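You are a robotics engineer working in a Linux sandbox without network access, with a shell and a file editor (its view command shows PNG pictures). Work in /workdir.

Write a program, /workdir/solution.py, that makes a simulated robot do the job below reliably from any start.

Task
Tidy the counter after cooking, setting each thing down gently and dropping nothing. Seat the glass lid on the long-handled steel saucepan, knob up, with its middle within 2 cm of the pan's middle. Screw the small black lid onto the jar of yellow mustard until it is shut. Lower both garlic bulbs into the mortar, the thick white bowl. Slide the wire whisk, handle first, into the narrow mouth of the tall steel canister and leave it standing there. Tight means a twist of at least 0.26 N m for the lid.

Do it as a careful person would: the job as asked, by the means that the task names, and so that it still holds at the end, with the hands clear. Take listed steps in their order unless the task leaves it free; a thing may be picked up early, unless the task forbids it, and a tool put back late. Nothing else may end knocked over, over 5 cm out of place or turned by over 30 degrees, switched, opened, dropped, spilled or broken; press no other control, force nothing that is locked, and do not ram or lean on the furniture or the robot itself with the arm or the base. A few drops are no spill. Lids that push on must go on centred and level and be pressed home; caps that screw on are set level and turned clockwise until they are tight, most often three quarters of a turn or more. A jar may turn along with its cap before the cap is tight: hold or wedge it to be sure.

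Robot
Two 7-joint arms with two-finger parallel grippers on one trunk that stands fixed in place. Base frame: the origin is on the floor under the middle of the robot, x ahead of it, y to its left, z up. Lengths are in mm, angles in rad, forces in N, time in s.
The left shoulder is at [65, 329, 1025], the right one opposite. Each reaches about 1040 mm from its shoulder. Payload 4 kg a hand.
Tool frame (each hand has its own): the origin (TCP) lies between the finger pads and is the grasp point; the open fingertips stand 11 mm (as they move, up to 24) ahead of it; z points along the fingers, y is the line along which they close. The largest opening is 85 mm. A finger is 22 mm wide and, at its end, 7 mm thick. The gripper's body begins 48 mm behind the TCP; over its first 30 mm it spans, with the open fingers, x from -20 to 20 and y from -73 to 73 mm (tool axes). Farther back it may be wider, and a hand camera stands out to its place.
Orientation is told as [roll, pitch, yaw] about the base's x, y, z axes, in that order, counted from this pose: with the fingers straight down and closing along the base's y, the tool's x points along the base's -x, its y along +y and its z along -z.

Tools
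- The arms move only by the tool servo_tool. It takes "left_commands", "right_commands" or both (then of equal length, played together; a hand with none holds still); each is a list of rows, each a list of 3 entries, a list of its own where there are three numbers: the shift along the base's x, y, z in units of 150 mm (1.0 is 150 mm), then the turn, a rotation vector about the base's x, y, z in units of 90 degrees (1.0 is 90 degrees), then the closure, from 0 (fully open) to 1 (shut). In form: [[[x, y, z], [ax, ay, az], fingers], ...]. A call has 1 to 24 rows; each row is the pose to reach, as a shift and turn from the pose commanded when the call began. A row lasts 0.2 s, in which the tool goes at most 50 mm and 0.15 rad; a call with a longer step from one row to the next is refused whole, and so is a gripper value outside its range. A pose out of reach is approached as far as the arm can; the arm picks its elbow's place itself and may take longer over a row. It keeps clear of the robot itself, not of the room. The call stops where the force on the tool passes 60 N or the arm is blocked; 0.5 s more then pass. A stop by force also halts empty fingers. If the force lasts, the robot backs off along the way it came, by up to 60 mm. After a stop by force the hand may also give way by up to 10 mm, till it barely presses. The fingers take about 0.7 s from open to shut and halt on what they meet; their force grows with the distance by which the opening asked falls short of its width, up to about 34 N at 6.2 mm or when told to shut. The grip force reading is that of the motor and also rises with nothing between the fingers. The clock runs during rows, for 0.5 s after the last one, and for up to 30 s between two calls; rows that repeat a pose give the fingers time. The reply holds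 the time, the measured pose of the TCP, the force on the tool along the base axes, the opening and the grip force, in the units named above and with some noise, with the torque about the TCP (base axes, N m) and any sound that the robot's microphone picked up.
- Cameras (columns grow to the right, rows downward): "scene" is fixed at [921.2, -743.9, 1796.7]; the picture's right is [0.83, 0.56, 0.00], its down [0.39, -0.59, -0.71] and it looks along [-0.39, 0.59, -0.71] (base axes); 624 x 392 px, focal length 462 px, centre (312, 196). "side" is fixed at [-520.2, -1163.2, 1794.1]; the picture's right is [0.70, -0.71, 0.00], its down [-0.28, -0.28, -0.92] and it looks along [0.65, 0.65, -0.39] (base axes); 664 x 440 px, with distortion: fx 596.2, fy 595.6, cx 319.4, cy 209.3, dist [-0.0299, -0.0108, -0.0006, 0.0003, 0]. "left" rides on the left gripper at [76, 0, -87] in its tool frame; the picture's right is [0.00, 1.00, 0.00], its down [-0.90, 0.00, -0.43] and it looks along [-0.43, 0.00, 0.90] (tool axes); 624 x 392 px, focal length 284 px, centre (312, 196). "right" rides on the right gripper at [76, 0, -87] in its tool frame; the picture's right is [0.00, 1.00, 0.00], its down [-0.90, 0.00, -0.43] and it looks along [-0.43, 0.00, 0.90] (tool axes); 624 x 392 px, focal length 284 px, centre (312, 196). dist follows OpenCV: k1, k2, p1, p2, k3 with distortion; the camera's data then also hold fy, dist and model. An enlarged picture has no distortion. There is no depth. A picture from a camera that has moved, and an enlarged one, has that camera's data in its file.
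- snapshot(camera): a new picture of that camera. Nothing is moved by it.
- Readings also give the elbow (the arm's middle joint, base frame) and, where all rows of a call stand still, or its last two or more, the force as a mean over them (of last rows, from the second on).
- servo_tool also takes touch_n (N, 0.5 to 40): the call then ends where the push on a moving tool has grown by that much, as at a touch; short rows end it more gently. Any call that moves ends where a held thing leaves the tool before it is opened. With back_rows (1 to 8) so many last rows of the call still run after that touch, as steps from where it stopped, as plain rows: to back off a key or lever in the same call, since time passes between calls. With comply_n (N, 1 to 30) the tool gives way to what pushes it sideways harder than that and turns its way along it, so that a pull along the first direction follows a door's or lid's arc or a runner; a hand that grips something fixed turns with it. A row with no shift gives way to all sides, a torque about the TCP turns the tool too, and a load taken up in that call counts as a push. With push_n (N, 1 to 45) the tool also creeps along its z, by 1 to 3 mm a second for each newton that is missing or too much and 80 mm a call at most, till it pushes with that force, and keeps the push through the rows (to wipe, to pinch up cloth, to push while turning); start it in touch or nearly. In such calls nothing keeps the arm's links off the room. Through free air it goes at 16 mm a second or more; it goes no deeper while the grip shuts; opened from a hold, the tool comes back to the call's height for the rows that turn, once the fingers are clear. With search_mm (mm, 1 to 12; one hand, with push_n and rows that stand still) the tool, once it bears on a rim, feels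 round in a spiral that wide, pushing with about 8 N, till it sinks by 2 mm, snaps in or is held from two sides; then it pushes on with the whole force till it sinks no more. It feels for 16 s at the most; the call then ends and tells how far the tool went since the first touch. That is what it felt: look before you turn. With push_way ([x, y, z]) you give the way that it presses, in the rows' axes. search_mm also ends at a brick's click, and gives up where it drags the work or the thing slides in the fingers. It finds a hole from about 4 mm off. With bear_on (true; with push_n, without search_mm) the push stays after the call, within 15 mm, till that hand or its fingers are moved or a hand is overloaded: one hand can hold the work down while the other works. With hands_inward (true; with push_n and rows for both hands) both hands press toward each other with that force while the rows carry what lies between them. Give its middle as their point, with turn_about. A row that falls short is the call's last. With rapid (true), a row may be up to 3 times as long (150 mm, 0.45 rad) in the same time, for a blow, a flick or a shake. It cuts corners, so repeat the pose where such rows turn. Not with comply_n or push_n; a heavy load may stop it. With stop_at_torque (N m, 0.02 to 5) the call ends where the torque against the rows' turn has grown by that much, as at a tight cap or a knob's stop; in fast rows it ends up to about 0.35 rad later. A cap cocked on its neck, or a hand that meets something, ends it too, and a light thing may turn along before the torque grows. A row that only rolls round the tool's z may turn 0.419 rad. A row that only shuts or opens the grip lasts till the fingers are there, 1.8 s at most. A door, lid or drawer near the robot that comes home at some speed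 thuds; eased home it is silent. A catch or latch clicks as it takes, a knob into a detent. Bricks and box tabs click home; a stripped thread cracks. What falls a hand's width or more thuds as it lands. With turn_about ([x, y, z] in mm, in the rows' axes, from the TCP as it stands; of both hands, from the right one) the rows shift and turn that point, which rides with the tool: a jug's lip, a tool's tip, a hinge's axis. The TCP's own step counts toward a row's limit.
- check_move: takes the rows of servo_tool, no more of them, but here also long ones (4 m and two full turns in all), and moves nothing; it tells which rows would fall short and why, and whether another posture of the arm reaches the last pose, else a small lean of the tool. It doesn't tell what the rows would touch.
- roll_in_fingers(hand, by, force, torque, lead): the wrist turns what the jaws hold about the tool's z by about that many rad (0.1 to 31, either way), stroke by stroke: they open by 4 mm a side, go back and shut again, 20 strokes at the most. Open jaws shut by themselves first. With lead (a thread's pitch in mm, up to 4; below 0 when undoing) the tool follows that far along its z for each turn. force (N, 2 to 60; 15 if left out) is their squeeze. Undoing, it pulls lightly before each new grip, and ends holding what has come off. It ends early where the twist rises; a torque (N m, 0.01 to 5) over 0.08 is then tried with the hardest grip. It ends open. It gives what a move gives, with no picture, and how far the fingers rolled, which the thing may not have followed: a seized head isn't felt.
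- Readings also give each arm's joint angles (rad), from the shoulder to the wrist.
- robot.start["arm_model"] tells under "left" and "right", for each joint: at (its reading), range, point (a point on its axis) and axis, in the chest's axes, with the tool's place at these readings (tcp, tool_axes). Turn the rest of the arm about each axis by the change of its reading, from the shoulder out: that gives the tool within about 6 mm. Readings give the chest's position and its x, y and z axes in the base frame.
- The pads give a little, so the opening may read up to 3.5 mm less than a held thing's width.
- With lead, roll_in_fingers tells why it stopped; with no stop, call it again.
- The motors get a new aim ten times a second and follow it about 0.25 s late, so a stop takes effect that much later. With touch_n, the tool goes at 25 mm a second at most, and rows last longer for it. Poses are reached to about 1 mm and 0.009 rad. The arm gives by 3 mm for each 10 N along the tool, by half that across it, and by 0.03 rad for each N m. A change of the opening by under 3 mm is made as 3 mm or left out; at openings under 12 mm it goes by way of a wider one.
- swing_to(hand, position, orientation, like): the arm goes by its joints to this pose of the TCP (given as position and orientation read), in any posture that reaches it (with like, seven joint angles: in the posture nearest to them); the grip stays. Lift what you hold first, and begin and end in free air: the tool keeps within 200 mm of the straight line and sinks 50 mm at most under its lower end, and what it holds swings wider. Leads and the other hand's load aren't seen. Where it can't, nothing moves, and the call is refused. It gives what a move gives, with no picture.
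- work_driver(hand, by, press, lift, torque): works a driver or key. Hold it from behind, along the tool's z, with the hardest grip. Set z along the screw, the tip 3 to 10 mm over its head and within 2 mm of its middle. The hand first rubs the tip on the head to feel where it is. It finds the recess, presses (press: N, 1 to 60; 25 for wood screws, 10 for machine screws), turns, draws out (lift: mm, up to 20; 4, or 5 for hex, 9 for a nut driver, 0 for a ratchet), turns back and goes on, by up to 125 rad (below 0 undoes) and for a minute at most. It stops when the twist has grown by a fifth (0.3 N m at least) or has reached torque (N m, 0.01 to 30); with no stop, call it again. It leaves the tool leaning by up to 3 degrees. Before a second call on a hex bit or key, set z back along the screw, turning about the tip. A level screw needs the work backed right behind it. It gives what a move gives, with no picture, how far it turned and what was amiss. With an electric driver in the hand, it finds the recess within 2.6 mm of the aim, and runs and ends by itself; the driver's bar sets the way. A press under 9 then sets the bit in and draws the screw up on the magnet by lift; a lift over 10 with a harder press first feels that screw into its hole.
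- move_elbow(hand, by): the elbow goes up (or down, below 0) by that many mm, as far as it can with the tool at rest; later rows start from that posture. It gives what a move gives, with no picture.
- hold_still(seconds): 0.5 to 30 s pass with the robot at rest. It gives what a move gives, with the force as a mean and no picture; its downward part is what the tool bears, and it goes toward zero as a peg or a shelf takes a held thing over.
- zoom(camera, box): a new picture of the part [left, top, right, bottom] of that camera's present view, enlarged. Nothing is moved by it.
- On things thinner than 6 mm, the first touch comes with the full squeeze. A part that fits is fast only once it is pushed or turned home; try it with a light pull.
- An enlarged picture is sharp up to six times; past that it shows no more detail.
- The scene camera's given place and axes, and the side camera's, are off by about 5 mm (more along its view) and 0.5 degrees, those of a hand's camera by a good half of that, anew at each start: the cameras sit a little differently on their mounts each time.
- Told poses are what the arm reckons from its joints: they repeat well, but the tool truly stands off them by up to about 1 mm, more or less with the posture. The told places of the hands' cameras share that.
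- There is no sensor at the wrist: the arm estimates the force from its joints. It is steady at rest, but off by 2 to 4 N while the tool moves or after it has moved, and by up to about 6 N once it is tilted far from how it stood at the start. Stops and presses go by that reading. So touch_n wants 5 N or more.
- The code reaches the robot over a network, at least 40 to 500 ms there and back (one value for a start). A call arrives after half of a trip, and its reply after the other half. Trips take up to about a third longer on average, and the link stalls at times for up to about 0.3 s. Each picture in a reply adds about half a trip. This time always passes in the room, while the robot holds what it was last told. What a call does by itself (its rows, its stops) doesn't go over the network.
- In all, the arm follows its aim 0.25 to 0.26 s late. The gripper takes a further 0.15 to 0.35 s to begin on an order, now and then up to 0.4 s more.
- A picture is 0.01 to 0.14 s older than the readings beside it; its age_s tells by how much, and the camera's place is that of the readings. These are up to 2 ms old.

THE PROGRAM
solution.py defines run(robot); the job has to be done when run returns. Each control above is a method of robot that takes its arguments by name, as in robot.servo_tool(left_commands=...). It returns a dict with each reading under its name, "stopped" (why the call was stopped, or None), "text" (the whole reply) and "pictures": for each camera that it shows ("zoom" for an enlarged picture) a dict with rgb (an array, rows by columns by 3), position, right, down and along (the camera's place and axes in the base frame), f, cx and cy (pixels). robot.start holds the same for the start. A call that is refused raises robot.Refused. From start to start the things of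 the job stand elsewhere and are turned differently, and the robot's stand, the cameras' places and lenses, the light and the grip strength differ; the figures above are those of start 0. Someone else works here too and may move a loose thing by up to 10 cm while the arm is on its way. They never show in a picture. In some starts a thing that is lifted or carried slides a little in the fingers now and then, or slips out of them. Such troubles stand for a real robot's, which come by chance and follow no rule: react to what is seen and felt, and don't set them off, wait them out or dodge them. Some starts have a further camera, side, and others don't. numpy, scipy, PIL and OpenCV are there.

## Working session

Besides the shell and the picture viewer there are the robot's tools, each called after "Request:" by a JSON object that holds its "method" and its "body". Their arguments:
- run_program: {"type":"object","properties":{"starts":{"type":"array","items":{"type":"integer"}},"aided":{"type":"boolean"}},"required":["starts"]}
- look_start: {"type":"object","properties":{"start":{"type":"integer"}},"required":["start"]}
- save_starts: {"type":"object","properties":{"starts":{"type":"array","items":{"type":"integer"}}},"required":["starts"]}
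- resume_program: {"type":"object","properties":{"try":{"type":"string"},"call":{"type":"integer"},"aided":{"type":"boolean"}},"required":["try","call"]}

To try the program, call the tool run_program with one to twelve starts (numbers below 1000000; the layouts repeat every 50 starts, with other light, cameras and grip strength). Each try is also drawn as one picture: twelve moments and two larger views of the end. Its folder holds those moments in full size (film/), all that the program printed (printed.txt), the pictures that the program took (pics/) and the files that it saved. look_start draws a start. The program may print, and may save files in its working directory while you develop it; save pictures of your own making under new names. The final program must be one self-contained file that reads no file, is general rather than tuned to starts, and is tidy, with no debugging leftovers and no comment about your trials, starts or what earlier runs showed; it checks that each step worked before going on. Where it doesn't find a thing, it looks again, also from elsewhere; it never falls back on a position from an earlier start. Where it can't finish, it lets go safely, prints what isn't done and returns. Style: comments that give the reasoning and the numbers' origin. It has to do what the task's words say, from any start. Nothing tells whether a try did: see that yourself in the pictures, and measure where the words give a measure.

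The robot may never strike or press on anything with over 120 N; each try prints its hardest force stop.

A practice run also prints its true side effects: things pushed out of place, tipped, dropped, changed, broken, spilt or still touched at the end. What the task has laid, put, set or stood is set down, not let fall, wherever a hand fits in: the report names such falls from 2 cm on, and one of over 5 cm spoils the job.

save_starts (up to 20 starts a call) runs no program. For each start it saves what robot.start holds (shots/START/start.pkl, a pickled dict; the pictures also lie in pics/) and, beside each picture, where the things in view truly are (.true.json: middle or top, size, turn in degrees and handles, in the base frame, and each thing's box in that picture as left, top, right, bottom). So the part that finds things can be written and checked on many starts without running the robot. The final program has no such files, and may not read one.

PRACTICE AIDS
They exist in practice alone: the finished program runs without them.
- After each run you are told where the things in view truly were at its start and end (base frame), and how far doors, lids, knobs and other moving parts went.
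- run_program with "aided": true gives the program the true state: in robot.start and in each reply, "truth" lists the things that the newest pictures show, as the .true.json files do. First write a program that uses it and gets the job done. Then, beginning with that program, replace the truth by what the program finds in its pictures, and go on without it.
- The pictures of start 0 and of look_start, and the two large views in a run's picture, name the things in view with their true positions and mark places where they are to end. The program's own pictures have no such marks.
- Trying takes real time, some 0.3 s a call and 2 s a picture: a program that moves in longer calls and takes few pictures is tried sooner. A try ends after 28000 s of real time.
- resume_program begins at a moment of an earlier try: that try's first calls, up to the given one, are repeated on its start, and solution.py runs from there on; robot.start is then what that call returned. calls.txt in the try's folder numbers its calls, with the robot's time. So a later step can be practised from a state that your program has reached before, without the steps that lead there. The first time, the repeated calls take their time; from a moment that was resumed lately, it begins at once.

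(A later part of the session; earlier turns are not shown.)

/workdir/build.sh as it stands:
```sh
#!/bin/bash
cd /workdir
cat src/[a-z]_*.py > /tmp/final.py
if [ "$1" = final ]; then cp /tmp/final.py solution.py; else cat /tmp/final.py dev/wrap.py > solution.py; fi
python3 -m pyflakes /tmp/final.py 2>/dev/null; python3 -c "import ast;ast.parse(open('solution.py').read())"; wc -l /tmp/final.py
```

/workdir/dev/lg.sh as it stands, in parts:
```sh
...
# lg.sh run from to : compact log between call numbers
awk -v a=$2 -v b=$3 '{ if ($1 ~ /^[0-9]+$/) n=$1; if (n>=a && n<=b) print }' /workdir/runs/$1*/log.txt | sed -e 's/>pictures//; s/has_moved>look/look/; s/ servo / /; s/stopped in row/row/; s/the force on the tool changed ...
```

```bash
cd /workdir && grep -E "screw_on|CAP|TROUBLE" runs/020_start8/log.txt | grep -v open_to | cut -c1-220
```

```text
   TROUBLE ('the left hand did not get there: stopped in row 6 (left hand): the held thing left the tool; the commanded pose is now the measured one',) seat_glass_lid>travel>_ti
124 t284 L servo screw_on>screw_on>twist>move [639.9 78.3 1017.6 66.2 0.1 0.0] w64.8 F[1 0 1] q[0.5 0.9 0.4 0.6 -0.3 1.7 -1.5]   
125 t292 L roll_ close_jar>screw_on>screw_on>twist [639.4 78.5 1016.6 -4.0 0.1 0.3] w74.9 F[1 1 2] q[0.4 0.9 0.1 0.6 -0.1 1.7 -0.3]  1.222 
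127 t297 L servo screw_on>screw_on>twist>move [638.6 79.1 1016.2 66.1 0.1 0.0] w71.6 F[1 -0 1] q[0.5 0.9 0.3 0.6 -0.2 1.7 -1.5]   
128 t305 L roll_ close_jar>screw_on>screw_on>twist [639.2 79.0 1015.7 -4.0 0.2 -0.1] w74.9 F[2 1 -0] q[0.4 0.8 0.1 0.6 -0.1 1.6 -0.3]  1.222 
130 t311 L servo screw_on>screw_on>twist>move [638.8 79.5 1015.7 66.3 -0.2 -0.1] w71.6 F[2 -1 -1] q[0.5 0.9 0.3 0.7 -0.2 1.7 -1.5]   
131 t319 L roll_ close_jar>screw_on>screw_on>twist [638.9 79.5 1014.6 -3.8 -0.1 -0.3] w73.9 F[2 -0 0] q[0.4 0.9 0.1 0.6 -0.1 1.6 -0.3]  1.222 
133 t324 L servo screw_on>screw_on>twist>move [639.1 79.2 1015.0 66.0 -0.1 0.0] w71.2 F[1 2 0] q[0.5 0.9 0.3 0.6 -0.2 1.7 -1.5]   
134 t340 L roll_ close_jar>screw_on>screw_on>twist [639.3 78.5 1014.2 50.5 0.0 -0.1] w74.9 F[2 -1 2] q[0.5 0.9 0.2 0.6 -0.2 1.6 -1.2] STOP the twist at the wrist rose to the torque asked for 0.716 
136 t344 L servo close_jar>screw_on>screw_on>move [639.3 78.2 1058.9 50.5 0.0 -0.1] w71.6 F[3 -0 0] q[0.5 0.9 0.2 0.4 -0.2 1.8 -1.2]   
138 PIC right screw_on>screw_on>views>pictures 
   CAP 79.0 0.54
   CAP 75.5 0.85
139 t347 L servo screw_on>screw_on>twist>move [639.1 79.3 1017.2 66.3 -0.1 0.1] w71.6 F[1 1 -1] q[0.5 0.9 0.3 0.6 -0.2 1.7 -1.5]   
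140 t361 L roll_ close_jar>screw_on>screw_on>twist [639.4 78.8 1018.1 61.8 0.1 -0.3] w73.9 F[2 1 0] q[0.5 0.9 0.3 0.6 -0.2 1.7 -1.4] STOP the twist at the wrist rose to the torque asked for 0.035 
142 t364 L servo close_jar>screw_on>screw_on>move [639.5 79.3 1062.5 61.8 0.1 -0.3] w73.9 F[2 -0 -1] q[0.5 0.9 0.3 0.4 -0.2 1.8 -1.4]   
144 PIC right screw_on>screw_on>views>pictures 
   CAP 79.0 0.54
   CAP 75.5 0.85
145 t370 L servo screw_on>screw_on>twist>move [639.1 78.9 1017.0 -16.0 -0.2 0.3] w73.9 F[3 2 0] q[0.4 0.9 0.0 0.6 -0.0 1.7 -0.1]   
146 t379 L roll_ close_jar>screw_on>screw_on>twist [639.3 79.2 1018.0 54.0 -0.2 0.1] w73.9 F[2 1 1] q[0.5 0.9 0.2 0.6 -0.2 1.7 -1.3]  -1.222 
148 t385 L servo screw_on>screw_on>twist>move [639.4 78.9 1018.1 -16.0 -0.2 0.0] w71.2 F[-1 1 1] q[0.4 0.9 0.0 0.6 -0.0 1.7 -0.1]   
149 t393 L roll_ close_jar>screw_on>screw_on>twist [639.5 78.7 1019.1 53.9 -0.4 0.0] w74.5 F[3 0 2] q[0.5 0.9 0.2 0.6 -0.2 1.7 -1.3]  -1.222 
151 t399 L servo screw_on>screw_on>twist>move [638.4 79.8 1019.1 -15.8 0.1 0.2] w71.2 F[0 0 0] q[0.4 0.9 0.0 0.6 -0.0 1.7 -0.1]   
152 t407 L roll_ close_jar>screw_on>screw_on>twist [638.7 78.7 1019.6 53.9 -0.0 -0.1] w74.5 F[1 1 0] q[0.5 0.9 0.2 0.6 -0.2 1.7 -1.3]  -1.222 
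154 t412 L servo screw_on>screw_on>twist>move [639.1 79.1 1020.0 -15.7 0.1 0.2] w71.6 F[2 1 0] q[0.4 0.9 0.0 0.6 -0.0 1.7 -0.1]   
155 t420 L roll_ close_jar>screw_on>screw_on>twist [639.2 79.2 1020.9 54.2 -0.0 -0.1] w74.5 F[1 2 1] q[0.5 0.9 0.2 0.6 -0.2 1.7 -1.3]  -1.222 
157 t424 L servo screw_on>screw_on>twist>move [639.1 79.3 1016.9 65.9 0.3 0.0] w71.2 F[2 1 1] q[0.5 0.9 0.3 0.6 -0.2 1.7 -1.5]   
158 t432 L roll_ close_jar>screw_on>screw_on>twist [638.4 78.6 1016.4 -3.8 -0.0 0.1] w74.5 F[3 -1 1] q[0.4 0.9 0.0 0.6 -0.0 1.7 -0.3]  1.222 
160 t438 L servo screw_on>screw_on>twist>move [639.5 79.1 1016.2 65.6 -0.1 -0.2] w71.6 F[2 2 1] q[0.5 0.9 0.3 0.6 -0.2 1.7 -1.5]   
161 t445 L roll_ close_jar>screw_on>screw_on>twist [639.6 79.3 1015.8 -4.1 -0.0 -0.1] w73.9 F[4 -1 1] q[0.4 0.9 0.0 0.6 -0.0 1.6 -0.3]  1.222 
163 t451 L servo screw_on>screw_on>twist>move [639.1 79.0 1015.3 65.8 -0.0 0.2] w71.2 F[0 -0 0] q[0.5 0.9 0.2 0.6 -0.2 1.7 -1.5]   
164 t459 L roll_ close_jar>screw_on>screw_on>twist [639.4 78.7 1015.1 -3.9 0.1 0.1] w74.9 F[1 2 1] q[0.4 0.9 0.0 0.6 -0.0 1.6 -0.3]  1.222 
166 t465 L servo screw_on>screw_on>twist>move [638.4 79.8 1015.0 65.9 -0.1 -0.2] w71.6 F[2 1 -1] q[0.5 0.8 0.2 0.7 -0.2 1.6 -1.5]   
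167 t472 L roll_ close_jar>screw_on>screw_on>twist [639.3 78.8 1014.2 -4.4 0.0 -0.2] w74.9 F[3 1 -0] q[0.4 0.9 0.0 0.6 -0.0 1.6 -0.3]  1.222 
169 t478 L servo screw_on>screw_on>twist>move [639.0 79.3 1014.0 66.2 0.1 -0.3] w71.6 F[1 -0 1] q[0.5 0.8 0.2 0.7 -0.2 1.6 -1.5]   
170 t491 L roll_ close_jar>screw_on>screw_on>twist [639.4 79.2 1014.3 60.5 0.2 -0.3] w73.9 F[1 1 1] q[0.5 0.8 0.2 0.7 -0.2 1.6 -1.4] STOP the twist at the wrist rose to the torque asked for 0.035 
172 t494 L servo close_jar>screw_on>screw_on>move [639.6 79.1 1059.4 60.5 0.2 -0.4] w71.2 F[2 0 -0] q[0.5 0.9 0.2 0.5 -0.2 1.8 -1.4]   
174 PIC right screw_on>screw_on>views>pictures 
   CAP 79.0 0.54
   CAP 75.5 0.85
```

```bash
cd /workdir && cat > solution.py <<'E'
import numpy as np
def run(robot):
    def ang():
        r=robot.snapshot(camera='right'); t=r['truth']; t=t['things'] if isinstance(t,dict) else t
        return [(x['name'],x.get('turn'),x.get('yaw')) if 0 else {k:v for k,v in x.items() if k in('turn','yaw','turned','yaw_deg')} for x in t if x['name'] in('lid','mustard jar')]
    r=robot.roll_in_fingers(hand='left',by=1.22,force=30,torque=0.42,lead=4); print(r['fingers rolled'],r['stopped'],ang())
    robot.servo_tool(left_commands=[[[0,0,0],[0,0,0],1]])
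    r=robot.hold_still(seconds=1); l0=r['left_torque'][2]; r0=r['right_torque'][2]; y0=r['left_orientation'][2]
    for i in range(12):
        robot.servo_tool(left_commands=[[[0,0,0],[0,0,-0.6/90],1]]*2)
        r=robot.hold_still(seconds=0.6)
        print(round(np.degrees(r['left_orientation'][2]-y0),1),round(r['left_torque'][2]-l0,2),round(r['right_torque'][2]-r0,2),ang(),r.get('sound',''))
        if abs(r['right_torque'][2]-r0)>0.62: break
E
```

```text
(no output)
```

Request:
{"method": "resume_program", "body": {"try": "020_start8", "call": 133, "aided": true}}

```text
start 8: the program ran to its end; ended at 372 s after 31 calls; force stops 0; side effects: mustard jar is still touched; mustard jar/cap is still touched; picture: runs/021_start8/film.png
truly, at the start (base frame, mm): saucepan lid middle [640.0, 310.0, 944.0], turned -90.0 degrees; saucepan middle [820.0, 303.0, 964.0], turned 90.0 degrees; mustard jar middle [687.0, 67.0, 958.0], turned 66.0 degrees; garlic bulb middle [613.0, -59.0, 937.0], turned -86.0 degrees; mortar middle [914.0, 13.0, 960.0], turned -60.0 degrees; garlic bulb middle [738.0, -22.0, 937.0], turned -41.0 degrees; whisk middle [748.0, -123.0, 932.0], turned 101.0 degrees; steel canister middle [583.0, -309.0, 1005.0], turned -78.0 degrees; lid middle [600.0, 110.0, 921.0], turned -90.0 degrees; sponge middle [700.0, -520.0, 931.0]; toaster browning dial middle [772.0, -340.0, 953.0], turned to 100.0 degrees (shut 0.0, open 250.0)
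truly, at the end (base frame, mm): saucepan lid middle [820.0, 220.0, 1030.0], turned -91.0 degrees; saucepan middle [820.0, 303.0, 964.0], turned 90.0 degrees; mustard jar middle [639.0, 78.0, 958.0], turned 65.0 degrees; garlic bulb middle [613.0, -59.0, 937.0], turned -86.0 degrees; mortar middle [914.0, 13.0, 960.0], turned -60.0 degrees; garlic bulb middle [738.0, -22.0, 937.0], turned -41.0 degrees; whisk middle [748.0, -123.0, 932.0], turned 101.0 degrees; steel canister middle [583.0, -309.0, 1005.0], turned -78.0 degrees; lid middle [639.0, 78.0, 998.0], turned 87.0 degrees; top counter drawer middle [807.0, -221.0, 785.0], slid to 0.0 (shut 0.0, open 495.0); cooking spoon middle [1038.0, 253.0, 1047.0], turned 144.0 degrees; ladle middle [1038.0, 287.0, 1027.0], turned 82.0 degrees; toaster browning dial middle [772.0, -340.0, 953.0], turned to 100.0 degrees (shut 0.0, open 250.0); wooden spoon middle [1056.0, 235.0, 1063.0], turned 125.0 degrees
truly, parts that move: toaster browning dial turns from 0 (shut) to 250 (open) degrees: 100 at the start, 100 to 100 on the way, 100 at the end; toaster lever slides from 0 (shut) to 76 (open) mm: -0 at the start, -0 to -0 on the way, -0 at the end; top counter drawer slides from 0 (shut) to 495 (open) mm: 0 at the start, 0 to 0 on the way, 0 at the end
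0.716 the twist at the wrist rose to the torque asked for [{'yaw': 66.0}, {'yaw': 91.0}]
-0.3 0.08 -0.22 [{'yaw': 66.0}, {'yaw': 91.0}] 
-0.5 0.18 -0.28 [{'yaw': 65.0}, {'yaw': 91.0}] 
-0.8 0.33 -0.47 [{'yaw': 65.0}, {'yaw': 90.0}] 
-1.7 0.42 -0.53 [{'yaw': 65.0}, {'yaw': 90.0}] 
-2.0 0.43 -0.53 [{'yaw': 65.0}, {'yaw': 89.0}] 
-2.7 0.46 -0.53 [{'yaw': 65.0}, {'yaw': 89.0}] 
-3.4 0.41 -0.53 [{'yaw': 65.0}, {'yaw': 88.0}] 
-3.8 0.42 -0.55 [{'yaw': 65.0}, {'yaw': 88.0}] 
-4.2 0.55 -0.7 [{'yaw': 65.0}, {'yaw': 87.0}]
```

```bash
cd /workdir && ./build.sh && cat > dev/sum.sh <<'E'
#!/bin/bash
# sum.sh RUN : short summary of a batch
for d in $(ls -d /workdir/runs/$1_start* | sort -V); do
 echo "== $(basename $d) probes $(grep -c 'seat_cap>feel' $d/log.txt) cap $(grep CAP $d/log.txt | awk '{printf "%s ",$3}') hang $(grep HANG $d/log.txt | awk '{printf "%s ",$3}') rests $(grep rests $d/log.txt | awk '{printf "%s ",$2}') $(grep cpu $d/log.txt | cut -c1-7)"
 grep -E "TROUBLE|Error|thud|crack" $d/log.txt | sed 's/; the commanded pose is now the measured one//' | cut -c1-200
done
E
chmod +x dev/sum.sh
```

```text
1418 /tmp/final.py
```

Request:
{"method": "run_program", "body": {"starts": [10,11,12,13,14,15,16,17,18,19], "aided": true}}

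```text
start 10: the program ran to its end; ended at 1301 s after 605 calls; force stops 0; side effects: none; picture: runs/022_start10/film.png
truly, at the start (base frame, mm): saucepan lid middle [640.0, 310.0, 944.0], turned -90.0 degrees; saucepan middle [820.0, 303.0, 964.0], turned 90.0 degrees; mustard jar middle [666.0, 12.0, 958.0], turned 179.0 degrees; garlic bulb middle [641.0, -61.0, 937.0], turned -100.0 degrees; mortar middle [927.0, 4.0, 960.0], turned -20.0 degrees; garlic bulb middle [747.0, 68.0, 937.0], turned -11.0 degrees; whisk middle [748.0, -123.0, 932.0], turned 101.0 degrees; steel canister middle [651.0, -424.0, 1005.0], turned -169.0 degrees; lid middle [600.0, 110.0, 921.0], turned -90.0 degrees; sponge middle [700.0, -520.0, 931.0]; toaster browning dial middle [772.0, -340.0, 953.0], turned to 100.0 degrees (shut 0.0, open 250.0)
truly, at the end (base frame, mm): saucepan lid middle [819.0, 219.0, 1031.0], turned -89.0 degrees; saucepan middle [820.0, 303.0, 964.0], turned 90.0 degrees; mustard jar middle [666.0, 12.0, 958.0], turned 179.0 degrees; garlic bulb middle [644.0, -62.0, 937.0], turned -100.0 degrees; mortar middle [927.0, 4.0, 960.0], turned -20.0 degrees; garlic bulb middle [747.0, 68.0, 937.0], turned -11.0 degrees; whisk middle [773.0, -121.0, 932.0], turned 100.0 degrees; steel canister middle [651.0, -424.0, 1005.0], turned -169.0 degrees
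truly, parts that move: toaster browning dial turns from 0 (shut) to 250 (open) degrees: 100 at the start, 100 to 100 on the way, 100 at the end; toaster cancel button slides from 0 (shut) to 2 (open) mm: -0 at the start, -0 to -0 on the way, -0 at the end; toaster lever slides from 0 (shut) to 76 (open) mm: -0 at the start, -0 to -0 on the way, -0 at the end; top counter drawer slides from 0 (shut) to 495 (open) mm: 0 at the start, 0 to 0 on the way, 0 at the end; second counter drawer slides from 0 (shut) to 495 (open) mm: 0 at the start, 0 to 0 on the way, 0 at the end
Trying again: there is no room to grip the garlic.
Trying again: there is no room to grip the garlic.
Trying again: there is no room to grip the garlic.
Trying again: there is no room to grip the garlic.
Trying again: there is no room to grip the garlic.
Trying again: the left hand did not get there: out of reach.
Trying again: the left hand did not get there: out of reach.
Trying again: the left hand did not get there: out of reach.
Trying again: the left hand did not get there: out of reach.
Trying again: the left hand did not get there: out of reach.
Trying again: the right hand did not get there: out of reach.
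Trying again: the right hand did not get there: out of reach.
Trying again: the right hand did not get there: out of reach.
Trying again: the whisk is not where it seemed to be.
Trying again: the right hand did not get there: stopped in row 4 (right hand): the held thing left the tool; the commanded pose is now the measured one.
Not done: the mustard jar is not shut; the garlic is not all in the mortar; the whisk does not stand in the canister.

start 11: the program ran to its end; ended at 635 s after 287 calls; force stops 0; side effects: none; picture: runs/022_start11/film.png
truly, at the start (base frame, mm): saucepan lid middle [590.0, 310.0, 944.0], turned -90.0 degrees; saucepan middle [770.0, 303.0, 964.0], turned 90.0 degrees; mustard jar middle [690.0, 34.0, 958.0], turned -142.0 degrees; garlic bulb middle [588.0, -32.0, 937.0], turned -163.0 degrees; mortar middle [834.0, -2.0, 960.0], turned -90.0 degrees; garlic bulb middle [663.0, -201.0, 937.0], turned 23.0 degrees; whisk middle [698.0, -123.0, 932.0], turned 101.0 degrees; steel canister middle [618.0, -395.0, 1005.0], turned 31.0 degrees; lid middle [550.0, 110.0, 921.0], turned -90.0 degrees; sponge middle [650.0, -520.0, 931.0]; toaster browning dial middle [722.0, -340.0, 953.0], turned to 100.0 degrees (shut 0.0, open 250.0); toaster cancel button middle [725.0, -280.0, 953.0], slid to -0.0 (shut 0.0, open 2.0)
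truly, at the end (base frame, mm): saucepan lid middle [770.0, 219.0, 1030.0], turned -96.0 degrees; saucepan middle [770.0, 303.0, 964.0], turned 90.0 degrees; mustard jar middle [688.0, 35.0, 958.0], turned -144.0 degrees; garlic bulb middle [861.0, 9.0, 967.0], turned -168.0 degrees; mortar middle [834.0, -2.0, 960.0], turned -90.0 degrees; garlic bulb middle [816.0, -3.0, 971.0], turned 43.0 degrees; whisk middle [615.0, -397.0, 1066.0], turned -157.0 degrees; steel canister middle [618.0, -395.0, 1005.0], turned 31.0 degrees; sponge middle [650.0, -520.0, 931.0]; toaster browning dial middle [722.0, -340.0, 953.0], turned to 100.0 degrees (shut 0.0, open 250.0)
truly, parts that move: toaster browning dial turns from 0 (shut) to 250 (open) degrees: 100 at the start, 100 to 100 on the way, 100 at the end; toaster cancel button slides from 0 (shut) to 2 (open) mm: -0 at the start, -0 to -0 on the way, -0 at the end; toaster lever slides from 0 (shut) to 76 (open) mm: -0 at the start, -0 to -0 on the way, -0 at the end; top counter drawer slides from 0 (shut) to 495 (open) mm: 0 at the start, 0 to 0 on the way, 0 at the end; second counter drawer slides from 0 (shut) to 495 (open) mm: 0 at the start, 0 to 0 on the way, 0 at the end
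Trying again: the left hand's load does not hang as it should.
All done.

start 12: the program ran to its end; ended at 449 s after 213 calls; force stops 0; side effects: none; picture: runs/022_start12/film.png
truly, at the start (base frame, mm): saucepan lid middle [590.0, 310.0, 944.0], turned -90.0 degrees; saucepan middle [770.0, 303.0, 964.0], turned 90.0 degrees; mustard jar middle [650.0, 140.0, 958.0], turned -90.0 degrees; garlic bulb middle [672.0, -46.0, 937.0], turned 156.0 degrees; mortar middle [868.0, 14.0, 960.0], turned 176.0 degrees; garlic bulb middle [568.0, -14.0, 937.0], turned 128.0 degrees; whisk middle [698.0, -123.0, 932.0], turned 101.0 degrees; steel canister middle [666.0, -366.0, 1005.0], turned -98.0 degrees; lid middle [550.0, 110.0, 921.0], turned -90.0 degrees; sponge middle [650.0, -520.0, 931.0]; toaster browning dial middle [722.0, -340.0, 953.0], turned to 100.0 degrees (shut 0.0, open 250.0); toaster cancel button middle [725.0, -280.0, 953.0], slid to -0.0 (shut 0.0, open 2.0)
truly, at the end (base frame, mm): saucepan lid middle [771.0, 221.0, 1031.0], turned -97.0 degrees; saucepan middle [770.0, 303.0, 964.0], turned 90.0 degrees; mustard jar middle [651.0, 141.0, 958.0], turned -89.0 degrees; garlic bulb middle [897.0, 2.0, 967.0], turned 164.0 degrees; mortar middle [868.0, 14.0, 960.0], turned 176.0 degrees; garlic bulb middle [858.0, 28.0, 971.0], turned 156.0 degrees; whisk middle [658.0, -368.0, 1066.0], turned -157.0 degrees; steel canister middle [666.0, -366.0, 1005.0], turned -98.0 degrees; sponge middle [650.0, -520.0, 931.0]; toaster browning dial middle [722.0, -340.0, 953.0], turned to 100.0 degrees (shut 0.0, open 250.0)
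truly, parts that move: toaster browning dial turns from 0 (shut) to 250 (open) degrees: 100 at the start, 100 to 100 on the way, 100 at the end; toaster cancel button slides from 0 (shut) to 2 (open) mm: -0 at the start, -0 to -0 on the way, -0 at the end; toaster lever slides from 0 (shut) to 76 (open) mm: -0 at the start, -0 to -0 on the way, -0 at the end
All done.

start 13: the program ran to its end; ended at 778 s after 359 calls; force stops 0; side effects: none; picture: runs/022_start13/film.png
truly, at the start (base frame, mm): saucepan lid middle [540.0, 310.0, 944.0], turned -90.0 degrees; saucepan middle [720.0, 303.0, 964.0], turned 90.0 degrees; mustard jar middle [623.0, 75.0, 958.0], turned -92.0 degrees; garlic bulb middle [563.0, -45.0, 937.0], turned 38.0 degrees; mortar middle [804.0, -9.0, 960.0], turned 1.0 degrees; garlic bulb middle [474.0, 14.0, 937.0], turned 169.0 degrees; whisk middle [648.0, -123.0, 932.0], turned 101.0 degrees; steel canister middle [481.0, -342.0, 1005.0], turned 104.0 degrees; lid middle [500.0, 110.0, 921.0], turned -90.0 degrees; toaster browning dial middle [672.0, -340.0, 953.0], turned to 100.0 degrees (shut 0.0, open 250.0); sponge middle [600.0, -520.0, 931.0]; toaster cancel button middle [675.0, -280.0, 953.0], slid to -0.0 (shut 0.0, open 2.0); toaster lever middle [781.0, -310.0, 1041.0], slid to -0.0 (shut 0.0, open 76.0)
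truly, at the end (base frame, mm): saucepan lid middle [721.0, 220.0, 1030.0], turned -93.0 degrees; saucepan middle [720.0, 303.0, 964.0], turned 90.0 degrees; mustard jar middle [623.0, 72.0, 958.0], turned -93.0 degrees; garlic bulb middle [835.0, 6.0, 967.0], turned 27.0 degrees; mortar middle [804.0, -9.0, 960.0], turned 1.0 degrees; garlic bulb middle [792.0, -18.0, 967.0], turned 151.0 degrees; whisk middle [475.0, -336.0, 1066.0], turned -132.0 degrees; steel canister middle [481.0, -342.0, 1005.0], turned 104.0 degrees; sponge middle [600.0, -520.0, 931.0]; toaster browning dial middle [672.0, -340.0, 953.0], turned to 100.0 degrees (shut 0.0, open 250.0); toaster cancel button middle [675.0, -280.0, 953.0], slid to -0.0 (shut 0.0, open 2.0); toaster lever middle [781.0, -310.0, 1041.0], slid to -0.0 (shut 0.0, open 76.0)
truly, parts that move: toaster browning dial turns from 0 (shut) to 250 (open) degrees: 100 at the start, 100 to 100 on the way, 100 at the end; toaster cancel button slides from 0 (shut) to 2 (open) mm: -0 at the start, -0 to -0 on the way, -0 at the end; toaster lever slides from 0 (shut) to 76 (open) mm: -0 at the start, -0 to -0 on the way, -0 at the end; top counter drawer slides from 0 (shut) to 495 (open) mm: 0 at the start, 0 to 0 on the way, 0 at the end; second counter drawer slides from 0 (shut) to 495 (open) mm: 0 at the start, 0 to 0 on the way, 0 at the end
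Trying again: the left hand's load does not hang as it should.
Trying again: the left hand's load does not hang as it should.
All done.

start 14: the program ran to its end; ended at 2940 s after 980 calls; force stops 0; side effects: none; picture: runs/022_start14/film.png
truly, at the start (base frame, mm): saucepan lid middle [572.0, 260.0, 944.0], turned -1.0 degrees; saucepan middle [770.0, 253.0, 964.0], turned 90.0 degrees; mustard jar middle [621.0, 58.0, 958.0], turned 0.0 degrees; garlic bulb middle [640.0, -290.0, 937.0], turned 146.0 degrees; mortar middle [881.0, -54.0, 960.0], turned 82.0 degrees; garlic bulb middle [665.0, -37.0, 937.0], turned -152.0 degrees; whisk middle [698.0, -173.0, 932.0], turned 101.0 degrees; steel canister middle [563.0, -407.0, 1005.0], turned 41.0 degrees; lid middle [550.0, 60.0, 921.0], turned -90.0 degrees; toaster cancel button middle [725.0, -330.0, 953.0], slid to -0.0 (shut 0.0, open 2.0); toaster browning dial middle [722.0, -390.0, 953.0], turned to 100.0 degrees (shut 0.0, open 250.0); sponge middle [650.0, -570.0, 931.0]
truly, at the end (base frame, mm): saucepan lid middle [770.0, 171.0, 1030.0], turned -6.0 degrees; saucepan middle [770.0, 253.0, 964.0], turned 90.0 degrees; mustard jar middle [621.0, 59.0, 958.0], turned 4.0 degrees; garlic bulb middle [866.0, -62.0, 970.0], turned 154.0 degrees; mortar middle [881.0, -54.0, 960.0], turned 81.0 degrees; garlic bulb middle [910.0, -47.0, 967.0], turned -171.0 degrees; whisk middle [561.0, -404.0, 1066.0], turned -152.0 degrees; steel canister middle [563.0, -407.0, 1005.0], turned 41.0 degrees; sponge middle [650.0, -570.0, 931.0]; toaster browning dial middle [722.0, -390.0, 953.0], turned to 100.0 degrees (shut 0.0, open 250.0)
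truly, parts that move: toaster cancel button slides from 0 (shut) to 2 (open) mm: -0 at the start, -0 to -0 on the way, -0 at the end; toaster browning dial turns from 0 (shut) to 250 (open) degrees: 100 at the start, 100 to 100 on the way, 100 at the end; toaster lever slides from 0 (shut) to 76 (open) mm: -0 at the start, -0 to -0 on the way, -0 at the end; top counter drawer slides from 0 (shut) to 495 (open) mm: 0 at the start, 0 to 0 on the way, 0 at the end; front right burner knob turns from 0 (shut) to 270 (open) degrees: 0 at the start, 0 to 0 on the way, 0 at the end; back right burner knob turns from 0 (shut) to 270 (open) degrees: 0 at the start, 0 to 0 on the way, 0 at the end; second counter drawer slides from 0 (shut) to 495 (open) mm: 0 at the start, 0 to 0 on the way, 0 at the end
Trying again: the black lid does not get tight.
Trying again: the black lid does not get tight.
Trying again: the black lid does not get tight.
Trying again: the black lid does not get tight.
Trying again: the black lid does not get tight.
Not done: the mustard jar is not shut.

start 15: the program ran to its end; ended at 491 s after 217 calls; force stops 0; side effects: none; picture: runs/022_start15/film.png
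truly, at the start (base frame, mm): saucepan lid middle [590.0, 310.0, 944.0], turned -90.0 degrees; saucepan middle [770.0, 303.0, 964.0], turned 90.0 degrees; mustard jar middle [650.0, 140.0, 958.0], turned -90.0 degrees; garlic bulb middle [585.0, 18.0, 937.0], turned 81.0 degrees; mortar middle [854.0, 15.0, 960.0], turned 163.0 degrees; garlic bulb middle [672.0, 4.0, 937.0], turned -24.0 degrees; whisk middle [698.0, -123.0, 932.0], turned 101.0 degrees; steel canister middle [573.0, -286.0, 1005.0], turned 93.0 degrees; lid middle [550.0, 110.0, 921.0], turned -90.0 degrees; sponge middle [650.0, -520.0, 931.0]; toaster browning dial middle [722.0, -340.0, 953.0], turned to 100.0 degrees (shut 0.0, open 250.0)
truly, at the end (base frame, mm): saucepan lid middle [771.0, 221.0, 1030.0], turned -97.0 degrees; saucepan middle [770.0, 303.0, 964.0], turned 90.0 degrees; mustard jar middle [651.0, 141.0, 958.0], turned -89.0 degrees; garlic bulb middle [841.0, 25.0, 971.0], turned 87.0 degrees; mortar middle [854.0, 15.0, 960.0], turned 163.0 degrees; garlic bulb middle [886.0, 6.0, 967.0], turned -17.0 degrees; whisk middle [572.0, -283.0, 1066.0], turned -137.0 degrees; steel canister middle [573.0, -286.0, 1005.0], turned 93.0 degrees; sponge middle [650.0, -520.0, 931.0]; toaster browning dial middle [722.0, -340.0, 953.0], turned to 100.0 degrees (shut 0.0, open 250.0)
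truly, parts that move: toaster browning dial turns from 0 (shut) to 250 (open) degrees: 100 at the start, 100 to 100 on the way, 100 at the end; toaster cancel button slides from 0 (shut) to 2 (open) mm: -0 at the start, -0 to -0 on the way, -0 at the end; toaster lever slides from 0 (shut) to 76 (open) mm: -0 at the start, -0 to -0 on the way, -0 at the end; top counter drawer slides from 0 (shut) to 495 (open) mm: 0 at the start, 0 to 0 on the way, 0 at the end; second counter drawer slides from 0 (shut) to 495 (open) mm: 0 at the start, 0 to 0 on the way, 0 at the end
All done.

start 16: the program ran to its end; ended at 805 s after 353 calls; force stops 0; side effects: none; picture: runs/022_start16/film.png
truly, at the start (base frame, mm): saucepan lid middle [540.0, 310.0, 944.0], turned -90.0 degrees; saucepan middle [720.0, 303.0, 964.0], turned 90.0 degrees; mustard jar middle [697.0, 62.0, 958.0], turned 175.0 degrees; garlic bulb middle [636.0, -14.0, 937.0], turned -7.0 degrees; mortar middle [821.0, 34.0, 960.0], turned 95.0 degrees; garlic bulb middle [580.0, 171.0, 937.0], turned -70.0 degrees; whisk middle [648.0, -123.0, 932.0], turned 101.0 degrees; steel canister middle [525.0, -219.0, 1005.0], turned 79.0 degrees; lid middle [500.0, 110.0, 921.0], turned -90.0 degrees; toaster browning dial middle [672.0, -340.0, 953.0], turned to 100.0 degrees (shut 0.0, open 250.0); sponge middle [600.0, -520.0, 931.0]; toaster cancel button middle [675.0, -280.0, 953.0], slid to -0.0 (shut 0.0, open 2.0); toaster lever middle [781.0, -310.0, 1041.0], slid to -0.0 (shut 0.0, open 76.0)
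truly, at the end (base frame, mm): saucepan lid middle [721.0, 220.0, 1031.0], turned -97.0 degrees; saucepan middle [720.0, 303.0, 964.0], turned 90.0 degrees; mustard jar middle [697.0, 63.0, 958.0], turned 176.0 degrees; garlic bulb middle [852.0, 23.0, 967.0], turned -13.0 degrees; mortar middle [821.0, 34.0, 960.0], turned 95.0 degrees; garlic bulb middle [808.0, 37.0, 968.0], turned -69.0 degrees; whisk middle [524.0, -210.0, 1066.0], turned -128.0 degrees; steel canister middle [525.0, -219.0, 1005.0], turned 79.0 degrees; sponge middle [600.0, -520.0, 931.0]; toaster browning dial middle [672.0, -340.0, 953.0], turned to 100.0 degrees (shut 0.0, open 250.0); toaster cancel button middle [675.0, -280.0, 953.0], slid to -0.0 (shut 0.0, open 2.0); toaster lever middle [781.0, -310.0, 1041.0], slid to -0.0 (shut 0.0, open 76.0)
truly, parts that move: toaster browning dial turns from 0 (shut) to 250 (open) degrees: 100 at the start, 100 to 100 on the way, 100 at the end; toaster cancel button slides from 0 (shut) to 2 (open) mm: -0 at the start, -0 to -0 on the way, -0 at the end; toaster lever slides from 0 (shut) to 76 (open) mm: -0 at the start, -0 to -0 on the way, -0 at the end; top counter drawer slides from 0 (shut) to 495 (open) mm: 0 at the start, 0 to 0 on the way, 0 at the end
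Trying again: the whisk missed the mouth.
Trying again: the whisk missed the mouth.
All done.

start 17: the program ran to its end; ended at 532 s after 241 calls; force stops 0; side effects: garlic bulb was let fall 2 cm into its place; picture: runs/022_start17/film.png
truly, at the start (base frame, mm): saucepan lid middle [621.0, 357.0, 944.0], turned -95.0 degrees; saucepan middle [820.0, 353.0, 964.0], turned 90.0 degrees; mustard jar middle [692.0, -2.0, 958.0], turned -84.0 degrees; garlic bulb middle [611.0, -6.0, 937.0], turned -120.0 degrees; mortar middle [896.0, 68.0, 960.0], turned -161.0 degrees; garlic bulb middle [686.0, 94.0, 937.0], turned -110.0 degrees; whisk middle [748.0, -73.0, 932.0], turned 101.0 degrees; steel canister middle [668.0, -371.0, 1005.0], turned -22.0 degrees; lid middle [600.0, 160.0, 921.0], turned -90.0 degrees; sponge middle [700.0, -470.0, 931.0]; toaster browning dial middle [772.0, -290.0, 953.0], turned to 100.0 degrees (shut 0.0, open 250.0)
truly, at the end (base frame, mm): saucepan lid middle [821.0, 271.0, 1031.0], turned -102.0 degrees; saucepan middle [820.0, 353.0, 964.0], turned 90.0 degrees; mustard jar middle [691.0, -2.0, 958.0], turned -84.0 degrees; garlic bulb middle [925.0, 54.0, 967.0], turned -106.0 degrees; mortar middle [896.0, 68.0, 960.0], turned -161.0 degrees; garlic bulb middle [885.0, 75.0, 972.0], turned -112.0 degrees; whisk middle [677.0, -371.0, 1066.0], turned -162.0 degrees; steel canister middle [668.0, -371.0, 1005.0], turned -22.0 degrees; sponge middle [700.0, -470.0, 931.0]
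truly, parts that move: toaster browning dial turns from 0 (shut) to 250 (open) degrees: 100 at the start, 100 to 100 on the way, 100 at the end; toaster cancel button slides from 0 (shut) to 2 (open) mm: -0 at the start, -0 to -0 on the way, -0 at the end; toaster lever slides from 0 (shut) to 76 (open) mm: -0 at the start, -0 to -0 on the way, -0 at the end; top counter drawer slides from 0 (shut) to 495 (open) mm: 0 at the start, 0 to 0 on the way, 0 at the end; second counter drawer slides from 0 (shut) to 495 (open) mm: 0 at the start, 0 to 0 on the way, 0 at the end
All done.

start 18: the program ran to its end; ended at 619 s after 281 calls; force stops 0; side effects: none; picture: runs/022_start18/film.png
truly, at the start (base frame, mm): saucepan lid middle [540.0, 310.0, 944.0], turned -90.0 degrees; saucepan middle [720.0, 303.0, 964.0], turned 90.0 degrees; mustard jar middle [600.0, 140.0, 958.0], turned -90.0 degrees; garlic bulb middle [591.0, -51.0, 937.0], turned 99.0 degrees; mortar middle [743.0, -8.0, 960.0], turned 78.0 degrees; garlic bulb middle [480.0, -40.0, 937.0], turned 84.0 degrees; whisk middle [648.0, -123.0, 932.0], turned 101.0 degrees; steel canister middle [545.0, -341.0, 1005.0], turned -88.0 degrees; lid middle [500.0, 110.0, 921.0], turned -90.0 degrees; toaster browning dial middle [672.0, -340.0, 953.0], turned to 100.0 degrees (shut 0.0, open 250.0); sponge middle [600.0, -520.0, 931.0]; toaster cancel button middle [675.0, -280.0, 953.0], slid to -0.0 (shut 0.0, open 2.0); toaster lever middle [781.0, -310.0, 1041.0], slid to -0.0 (shut 0.0, open 76.0)
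truly, at the end (base frame, mm): saucepan lid middle [721.0, 219.0, 1030.0], turned -97.0 degrees; saucepan middle [720.0, 303.0, 964.0], turned 90.0 degrees; mustard jar middle [600.0, 140.0, 958.0], turned -90.0 degrees; garlic bulb middle [766.0, -22.0, 967.0], turned 103.0 degrees; mortar middle [743.0, -8.0, 960.0], turned 78.0 degrees; garlic bulb middle [723.0, 4.0, 967.0], turned 96.0 degrees; whisk middle [648.0, -123.0, 932.0], turned 101.0 degrees; steel canister middle [545.0, -341.0, 1005.0], turned -88.0 degrees; sponge middle [600.0, -520.0, 931.0]; toaster browning dial middle [672.0, -340.0, 953.0], turned to 100.0 degrees (shut 0.0, open 250.0); lid middle [600.0, 140.0, 998.0], turned 96.0 degrees; toaster cancel button middle [675.0, -280.0, 953.0], slid to -0.0 (shut 0.0, open 2.0); toaster lever middle [781.0, -310.0, 1041.0], slid to -0.0 (shut 0.0, open 76.0)
truly, parts that move: toaster browning dial turns from 0 (shut) to 250 (open) degrees: 100 at the start, 100 to 100 on the way, 100 at the end; toaster cancel button slides from 0 (shut) to 2 (open) mm: -0 at the start, -0 to -0 on the way, -0 at the end; toaster lever slides from 0 (shut) to 76 (open) mm: -0 at the start, -0 to -0 on the way, -0 at the end; top counter drawer slides from 0 (shut) to 495 (open) mm: 0 at the start, 0 to 0 on the way, 0 at the end; second counter drawer slides from 0 (shut) to 495 (open) mm: 0 at the start, 0 to 0 on the way, 0 at the end
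Trying again: there is no room to grip the whisk.
Trying again: there is no room to grip the whisk.
Trying again: there is no room to grip the whisk.
Trying again: there is no room to grip the whisk.
Trying again: there is no room to grip the whisk.
Not done: the whisk does not stand in the canister.

start 19: the program ran to its end; ended at 890 s after 435 calls; force stops 0; side effects: none; picture: runs/022_start19/film.png
truly, at the start (base frame, mm): saucepan lid middle [540.0, 310.0, 944.0], turned -90.0 degrees; saucepan middle [720.0, 303.0, 964.0], turned 90.0 degrees; mustard jar middle [600.0, 140.0, 958.0], turned -90.0 degrees; garlic bulb middle [552.0, -56.0, 937.0], turned -40.0 degrees; mortar middle [719.0, 14.0, 960.0], turned -77.0 degrees; garlic bulb middle [473.0, -52.0, 937.0], turned -25.0 degrees; whisk middle [648.0, -123.0, 932.0], turned 101.0 degrees; steel canister middle [579.0, -379.0, 1005.0], turned 161.0 degrees; lid middle [500.0, 110.0, 921.0], turned -90.0 degrees; toaster browning dial middle [672.0, -340.0, 953.0], turned to 100.0 degrees (shut 0.0, open 250.0); sponge middle [600.0, -520.0, 931.0]; toaster cancel button middle [675.0, -280.0, 953.0], slid to -0.0 (shut 0.0, open 2.0); toaster lever middle [781.0, -310.0, 1041.0], slid to -0.0 (shut 0.0, open 76.0)
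truly, at the end (base frame, mm): saucepan lid middle [721.0, 221.0, 1031.0], turned -97.0 degrees; saucepan middle [720.0, 303.0, 964.0], turned 90.0 degrees; mustard jar middle [601.0, 142.0, 958.0], turned -88.0 degrees; garlic bulb middle [741.0, 2.0, 967.0], turned -39.0 degrees; mortar middle [719.0, 14.0, 960.0], turned -77.0 degrees; garlic bulb middle [698.0, 29.0, 967.0], turned -7.0 degrees; whisk middle [581.0, -388.0, 1066.0], turned -147.0 degrees; steel canister middle [579.0, -379.0, 1005.0], turned 161.0 degrees; sponge middle [600.0, -520.0, 931.0]; toaster browning dial middle [672.0, -340.0, 953.0], turned to 100.0 degrees (shut 0.0, open 250.0); lid middle [601.0, 142.0, 998.0], turned 110.0 degrees; toaster cancel button middle [675.0, -280.0, 953.0], slid to -0.0 (shut 0.0, open 2.0); toaster lever middle [781.0, -310.0, 1041.0], slid to -0.0 (shut 0.0, open 76.0)
truly, parts that move: toaster browning dial turns from 0 (shut) to 250 (open) degrees: 100 at the start, 100 to 100 on the way, 100 at the end; toaster cancel button slides from 0 (shut) to 2 (open) mm: -0 at the start, -0 to -0 on the way, -0 at the end; toaster lever slides from 0 (shut) to 76 (open) mm: -0 at the start, -0 to -0 on the way, -0 at the end; top counter drawer slides from 0 (shut) to 495 (open) mm: 0 at the start, 0 to 0 on the way, 0 at the end; second counter drawer slides from 0 (shut) to 495 (open) mm: 0 at the start, 0 to 0 on the way, 0 at the end
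Trying again: the left hand's load does not hang as it should.
Trying again: the left hand's load does not hang as it should.
Trying again: the left hand's load does not hang as it should.
All done.
```

```bash
cd /workdir && dev/sum.sh 022
```

```text
== 022_start10 probes 0 cap  hang 0.7  rests 0.7  cpu 193
   TROUBLE ('there is no room to grip the garlic',) close_jar>set_aside>best_grip>_ti
   TROUBLE ('there is no room to grip the garlic',) close_jar>set_aside>best_grip>_ti
   TROUBLE ('there is no room to grip the garlic',) close_jar>set_aside>best_grip>_ti
   TROUBLE ('there is no room to grip the garlic',) close_jar>set_aside>best_grip>_ti
   TROUBLE ('there is no room to grip the garlic',) close_jar>set_aside>best_grip>_ti
   TROUBLE ('the left hand did not get there: out of reach',) bulbs_inside>inspect>travel>_ti
   TROUBLE ('the left hand did not get there: out of reach',) bulbs_inside>inspect>travel>_ti
   TROUBLE ('the left hand did not get there: out of reach',) bulbs_inside>inspect>travel>_ti
   TROUBLE ('the left hand did not get there: out of reach',) bulbs_inside>inspect>travel>_ti
   TROUBLE ('the left hand did not get there: out of reach',) bulbs_inside>inspect>travel>_ti
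   TROUBLE ('the right hand did not get there: out of reach',) sheathe_whisk>insert_whisk>travel>_ti
   TROUBLE ('the right hand did not get there: out of reach',) sheathe_whisk>insert_whisk>travel>_ti
   TROUBLE ('the right hand did not get there: out of reach',) sheathe_whisk>insert_whisk>travel>_ti
   TROUBLE ('the whisk is not where it seemed to be',) pick>grip>has_moved>_ti
   TROUBLE ('the right hand did not get there: stopped in row 4 (right hand): the held thing left the tool',) sheathe_whisk>insert_whisk>travel>_ti
== 022_start11 probes 1 cap 0.51 0.74  hang 0.67 0.17 0.4 0.69  rests 0.5  cpu 42.
   TROUBLE ("the left hand's load does not hang as it should",) close_jar>seat_cap>weigh_up>_ti
== 022_start12 probes 1 cap 0.55 0.8  hang 0.73 0.47 0.76  rests 1.0  cpu 25.
== 022_start13 probes 1 cap 0.49 0.74  hang 0.57 0.27 0.24 0.31 0.83  rests 1.4  cpu 58.
   TROUBLE ("the left hand's load does not hang as it should",) close_jar>seat_cap>weigh_up>_ti
   TROUBLE ("the left hand's load does not hang as it should",) close_jar>seat_cap>weigh_up>_ti
== 022_start14 probes 35 cap 0.86 0.82 0.86 0.83 0.86 0.83 0.86 0.83 0.86 0.8 0.86 0.8 0.86 0.82 0.86 0.81 0.86 0.79 0.86 0.81 0.86 0.8 0.86 0.8 0.86 0.8 0.86 0.8 0.86 0.79  hang 0.65 0.51 0.75  rests 2.6  cpu 104
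   TROUBLE ('the black lid does not get tight',) close_jar>screw_on>_ti
   TROUBLE ('the black lid is not where it seemed to be',) survey>inspect>has_moved>_ti
   TROUBLE ('the black lid does not get tight',) close_jar>screw_on>_ti
   TROUBLE ('the black lid is not where it seemed to be',) survey>inspect>has_moved>_ti
   TROUBLE ('the black lid does not get tight',) close_jar>screw_on>_ti
   TROUBLE ('the black lid is not where it seemed to be',) survey>inspect>has_moved>_ti
   TROUBLE ('the black lid does not get tight',) close_jar>screw_on>_ti
   TROUBLE ('the black lid is not where it seemed to be',) survey>inspect>has_moved>_ti
   TROUBLE ('the black lid does not get tight',) close_jar>screw_on>_ti
== 022_start15 probes 1 cap 0.55 0.81  hang 0.66 0.54 0.48  rests -0.8  cpu 28.
== 022_start16 probes 1 cap 0.51 0.81  hang 0.71 0.46 0.41 0.46 0.56  rests 0.1 0.5  cpu 47.
   TROUBLE ('the whisk missed the mouth',) sheathe_whisk>insert_whisk>_ti
   TROUBLE ('the whisk missed the mouth',) sheathe_whisk>insert_whisk>_ti
== 022_start17 probes 1 cap 0.49 0.82  hang 0.72 0.49 0.69  rests 2.2 -0.2  cpu 29.
== 022_start18 probes 1 cap 0.52 0.82  hang 0.68 0.46  rests -1.9  cpu 58.
   TROUBLE ('there is no room to grip the whisk',) pick>grip>best_grip>_ti
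   TROUBLE ('there is no room to grip the whisk',) pick>grip>best_grip>_ti
   TROUBLE ('there is no room to grip the whisk',) grip>aimed_anew>best_grip>_ti
   TROUBLE ('there is no room to grip the whisk',) pick>grip>best_grip>_ti
   TROUBLE ('there is no room to grip the whisk',) grip>aimed_anew>best_grip>_ti
== 022_start19 probes 1 cap 0.6 0.77  hang 0.66 0.17 0.21 0.25 0.46 0.68  rests 0.6  cpu 72.
   TROUBLE ("the left hand's load does not hang as it should",) close_jar>seat_cap>weigh_up>_ti
   TROUBLE ("the left hand's load does not hang as it should",) close_jar>seat_cap>weigh_up>_ti
   TROUBLE ("the left hand's load does not hang as it should",) close_jar>seat_cap>weigh_up>_ti
```

```bash
cd /workdir; f() { sed -e 's/>pictures//; s/has_moved>look/look/; s/ servo / /; s/stopped in row/row/; s/the force on the tool changed by.*/touch/' | cut -c1-${1:-200}; }; grep -m1 SURVEY runs/022_start10/log.txt | cut -c1-500; grep -m1 -B8 "no room" runs/022_start10/log.txt | f; grep -m1 -B4 "left hand did not get there: out" runs/022_start10/log.txt | f;  grep -m1 -B7 "right hand did not get there: out" runs/022_start10/log.txt | f; echo; grep -m2 -B3 "no room" runs/022_start18/log.txt | f 420; echo; grep -B3 -A3 "HANG like_handle" runs/022_start16/log.txt | grep -E "HANG|canister\[|feel" | f 260
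```

```text
   SURVEY edge 534.0 [('toaster', '[920 -308 915]', 0.99), ('glass lid', '[639 308 915]', 0.8), ('saucepan', '[821 220 915]', 0.79), ('canister', '[651 -424 915]', 0.93), ('black lid', '[600 110 915]', 0.91), ('jar', '[666 12 915]', 0.89), ('mortar', '[930 4 915]', 0.62), ('whisk', '[750 -122 915 2]', 0.89), ('garlic', '[640 -62 915]', 0.79), ('garlic', '[744 68 915]', 0.66)]
       black lid[600 110]0.90[0.2 0.2] jar[666 12]0.91[0.2 0.2] whisk[750 -122 2]0.79[1.9 1.4] garlic[642 -62]1.11[0.8 -0.8]
64 t138 R set_aside>pick>grip>move [622.6 -87.5 990.0 55.0 29.9 -0.1] w68.5 F[3 -2 4] q[0.2 0.5 -0.1 1.5 -0.4 0.8 1.0]   
66 PIC right look>views 
       black lid[600 110]0.91[0.2 0.2] jar[666 12]0.94[0.2 0.2] whisk[750 -122 2]0.61[1.9 1.4] garlic[642 -61]1.08[0.8 -0.2]
67 t141 R set_aside>pick>grip>move [627.9 -81.4 975.7 55.0 30.3 0.2] w68.5 F[1 -2 4] q[0.2 0.5 -0.1 1.5 -0.4 0.7 1.0]   
68 t144 R pick>grip>feel>creep [637.7 -67.1 945.9 54.9 29.9 -0.1] w68.5 F[0 -2 3] q[0.2 0.6 -0.1 1.5 -0.4 0.7 1.0]   
69 t145 R set_aside>pick>grip>open_to [637.6 -67.3 946.1 54.9 29.9 -0.1] w47.7 F[0 -2 3] q[0.2 0.6 -0.1 1.5 -0.4 0.7 1.0]   
70 t147 R close_jar>set_aside>pick>move [637.8 -66.7 966.0 54.9 29.9 -0.1] w47.7 F[1 -1 0] q[0.2 0.6 -0.1 1.5 -0.4 0.7 0.9]   ('[2 -1 11]', 2) 
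   TROUBLE ('there is no room to grip the garlic',) close_jar>set_aside>best_grip>_ti
287 PIC left look>views 
       saucepan[818 220]0.76[-1.8 0.0] jar[666 12]0.92[0.0 -0.2] mortar[929 5]0.76[2.0 0.8] whisk[750 -122 2]0.87[2.4 1.2] garlic[744 68]0.59[-2.5 0.2]
   SURVEY edge 534.0 [('toaster', '[918 -310 915]', 0.0), ('saucepan', '[818 220 915]', 0.76), ('canister', '[652 -425 915]', 0.0), ('black lid', '[600 111 915]', 0.0), ('jar', '[666 12 915]', 0.92), 
288 t595 L stow_garlic>bulbs_inside>inspect>travel [804.3 120.3 1141.3 -15.1 35.6 0.0] w85.0 F[-1 -1 -1] q[3.1 -1.0 1.6 0.7 1.4 1.4 -0.4]   
   TROUBLE ('the left hand did not get there: out of reach',) bulbs_inside>inspect>travel>_ti
       whisk[748 -119 -1]0.52[0.2 3.9] garlic[744 68]0.96[-3.2 0.5]
418 t886 R insert_whisk>pick>grip>move [797.9 -120.1 978.0 -0.8 20.0 -0.1] w62.3 F[2 1 4] q[-2.6 -1.1 -1.9 0.5 -1.0 1.5 -0.0]   
419 t889 R pick>grip>feel>creep [810.0 -119.7 945.7 -0.8 20.0 -0.1] w62.3 F[0 0 3] q[-2.6 -1.2 -1.9 0.5 -1.1 1.4 -0.0]   
420 t891 R insert_whisk>pick>grip>open_to [810.0 -120.0 945.5 -0.8 20.0 -0.2] w37.2 F[1 0 3] q[-2.6 -1.2 -1.9 0.5 -1.1 1.4 -0.0]   
421 t892 R sheathe_whisk>insert_whisk>pick>move [809.7 -120.2 965.4 -0.8 20.0 -0.2] w37.2 F[1 1 1] q[-2.7 -1.2 -1.9 0.4 -1.1 1.5 -0.1]   ('[-63 4 -9]', 86) 
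422 t899 R sheathe_whisk>insert_whisk>travel [733.4 -262.7 1267.8 17.9 59.9 -0.1] w37.2 F[1 -1 2] q[-2.5 -0.4 -2.0 1.3 -1.2 0.9 1.0]   ('[-63 3 -9]', 46) 
423 t901 R sheathe_whisk>insert_whisk>travel [654.7 -409.6 1330.7 37.7 100.9 0.1] w37.2 F[1 -4 2] q[-3.1 -0.7 -1.8 1.6 -2.4 2.0 1.7]   ('[-62 3 -9]', 5) 
   TROUBLE ('the right hand did not get there: out of reach',) sheathe_whisk>insert_whisk>travel>_ti

       jar[600 141]0.84[-0.2 1.5] mortar[736 -4]0.55[-6.5 4.5] whisk[651 -123 1]0.77[3.4 -0.3]
180 PIC right stow_garlic>bulbs_inside>views 
   inside ['[30 -20 0]', '[-14 7 0]'] [[766.0, -22.0, 967.0], [723.0, 4.0, 967.0]] [[743.0, -8.0, 960.0]]
   TROUBLE ('there is no room to grip the whisk',) pick>grip>best_grip>_ti
--
196 t438 R survey>travel [570.5 -320.3 1290.0 0.1 42.3 -0.1] w84.8 F[3 1 -0] q[-0.2 -0.0 -0.3 1.3 0.0 1.1 -0.0]   
198 PIC right survey 
   SURVEY edge 441.0 [('toaster', '[810 -306 915]', 1.05), ('saucepan', '[720 218 915]', 0.63), ('canister', '[545 -342 915]', 1.06), ('jar', '[599 140 915]', 0.91), ('mortar', '[742 -8 915]', 0.62), ('whisk', '[651 -124 915 2]', 0.72)]
   TROUBLE ('there is no room to grip the whisk',) pick>grip>best_grip>_ti

   HANG like_handle 0.41 [-210.3 0.0 -14.4] [0.995 -0.005 0.101] -> [-207.1 -4.8 -21.4] [0.994 0.018 0.105] tilt 1.3 centre [521.7 -225.9 1274.4] [([527.0, -216.0, 1274.0], 1)]
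       canister[524 -217]0.93[-1.0 1.8]
   HANG like_handle 0.46 [-211.5 -0.0 -14.2] [0.995 0.006 0.099] -> [-207.9 3.9 -26.7] [0.989 -0.013 0.147] tilt 2.9 centre [524.1 -225.4 1273.7] [([524.0, -218.0, 1267.0], 0)]
       canister[524 -217]0.88[-0.8 2.2]
   HANG like_handle 0.56 [-209.7 0.0 -13.4] [0.995 -0.000 0.099] -> [-206.9 -0.7 -8.3] [0.998 0.003 0.070] tilt 1.9 centre [524.1 -219.6 1275.3] [([525.0, -217.0, 1271.0], 1)]
       canister[524 -217]0.88[-1.0 2.2]
```

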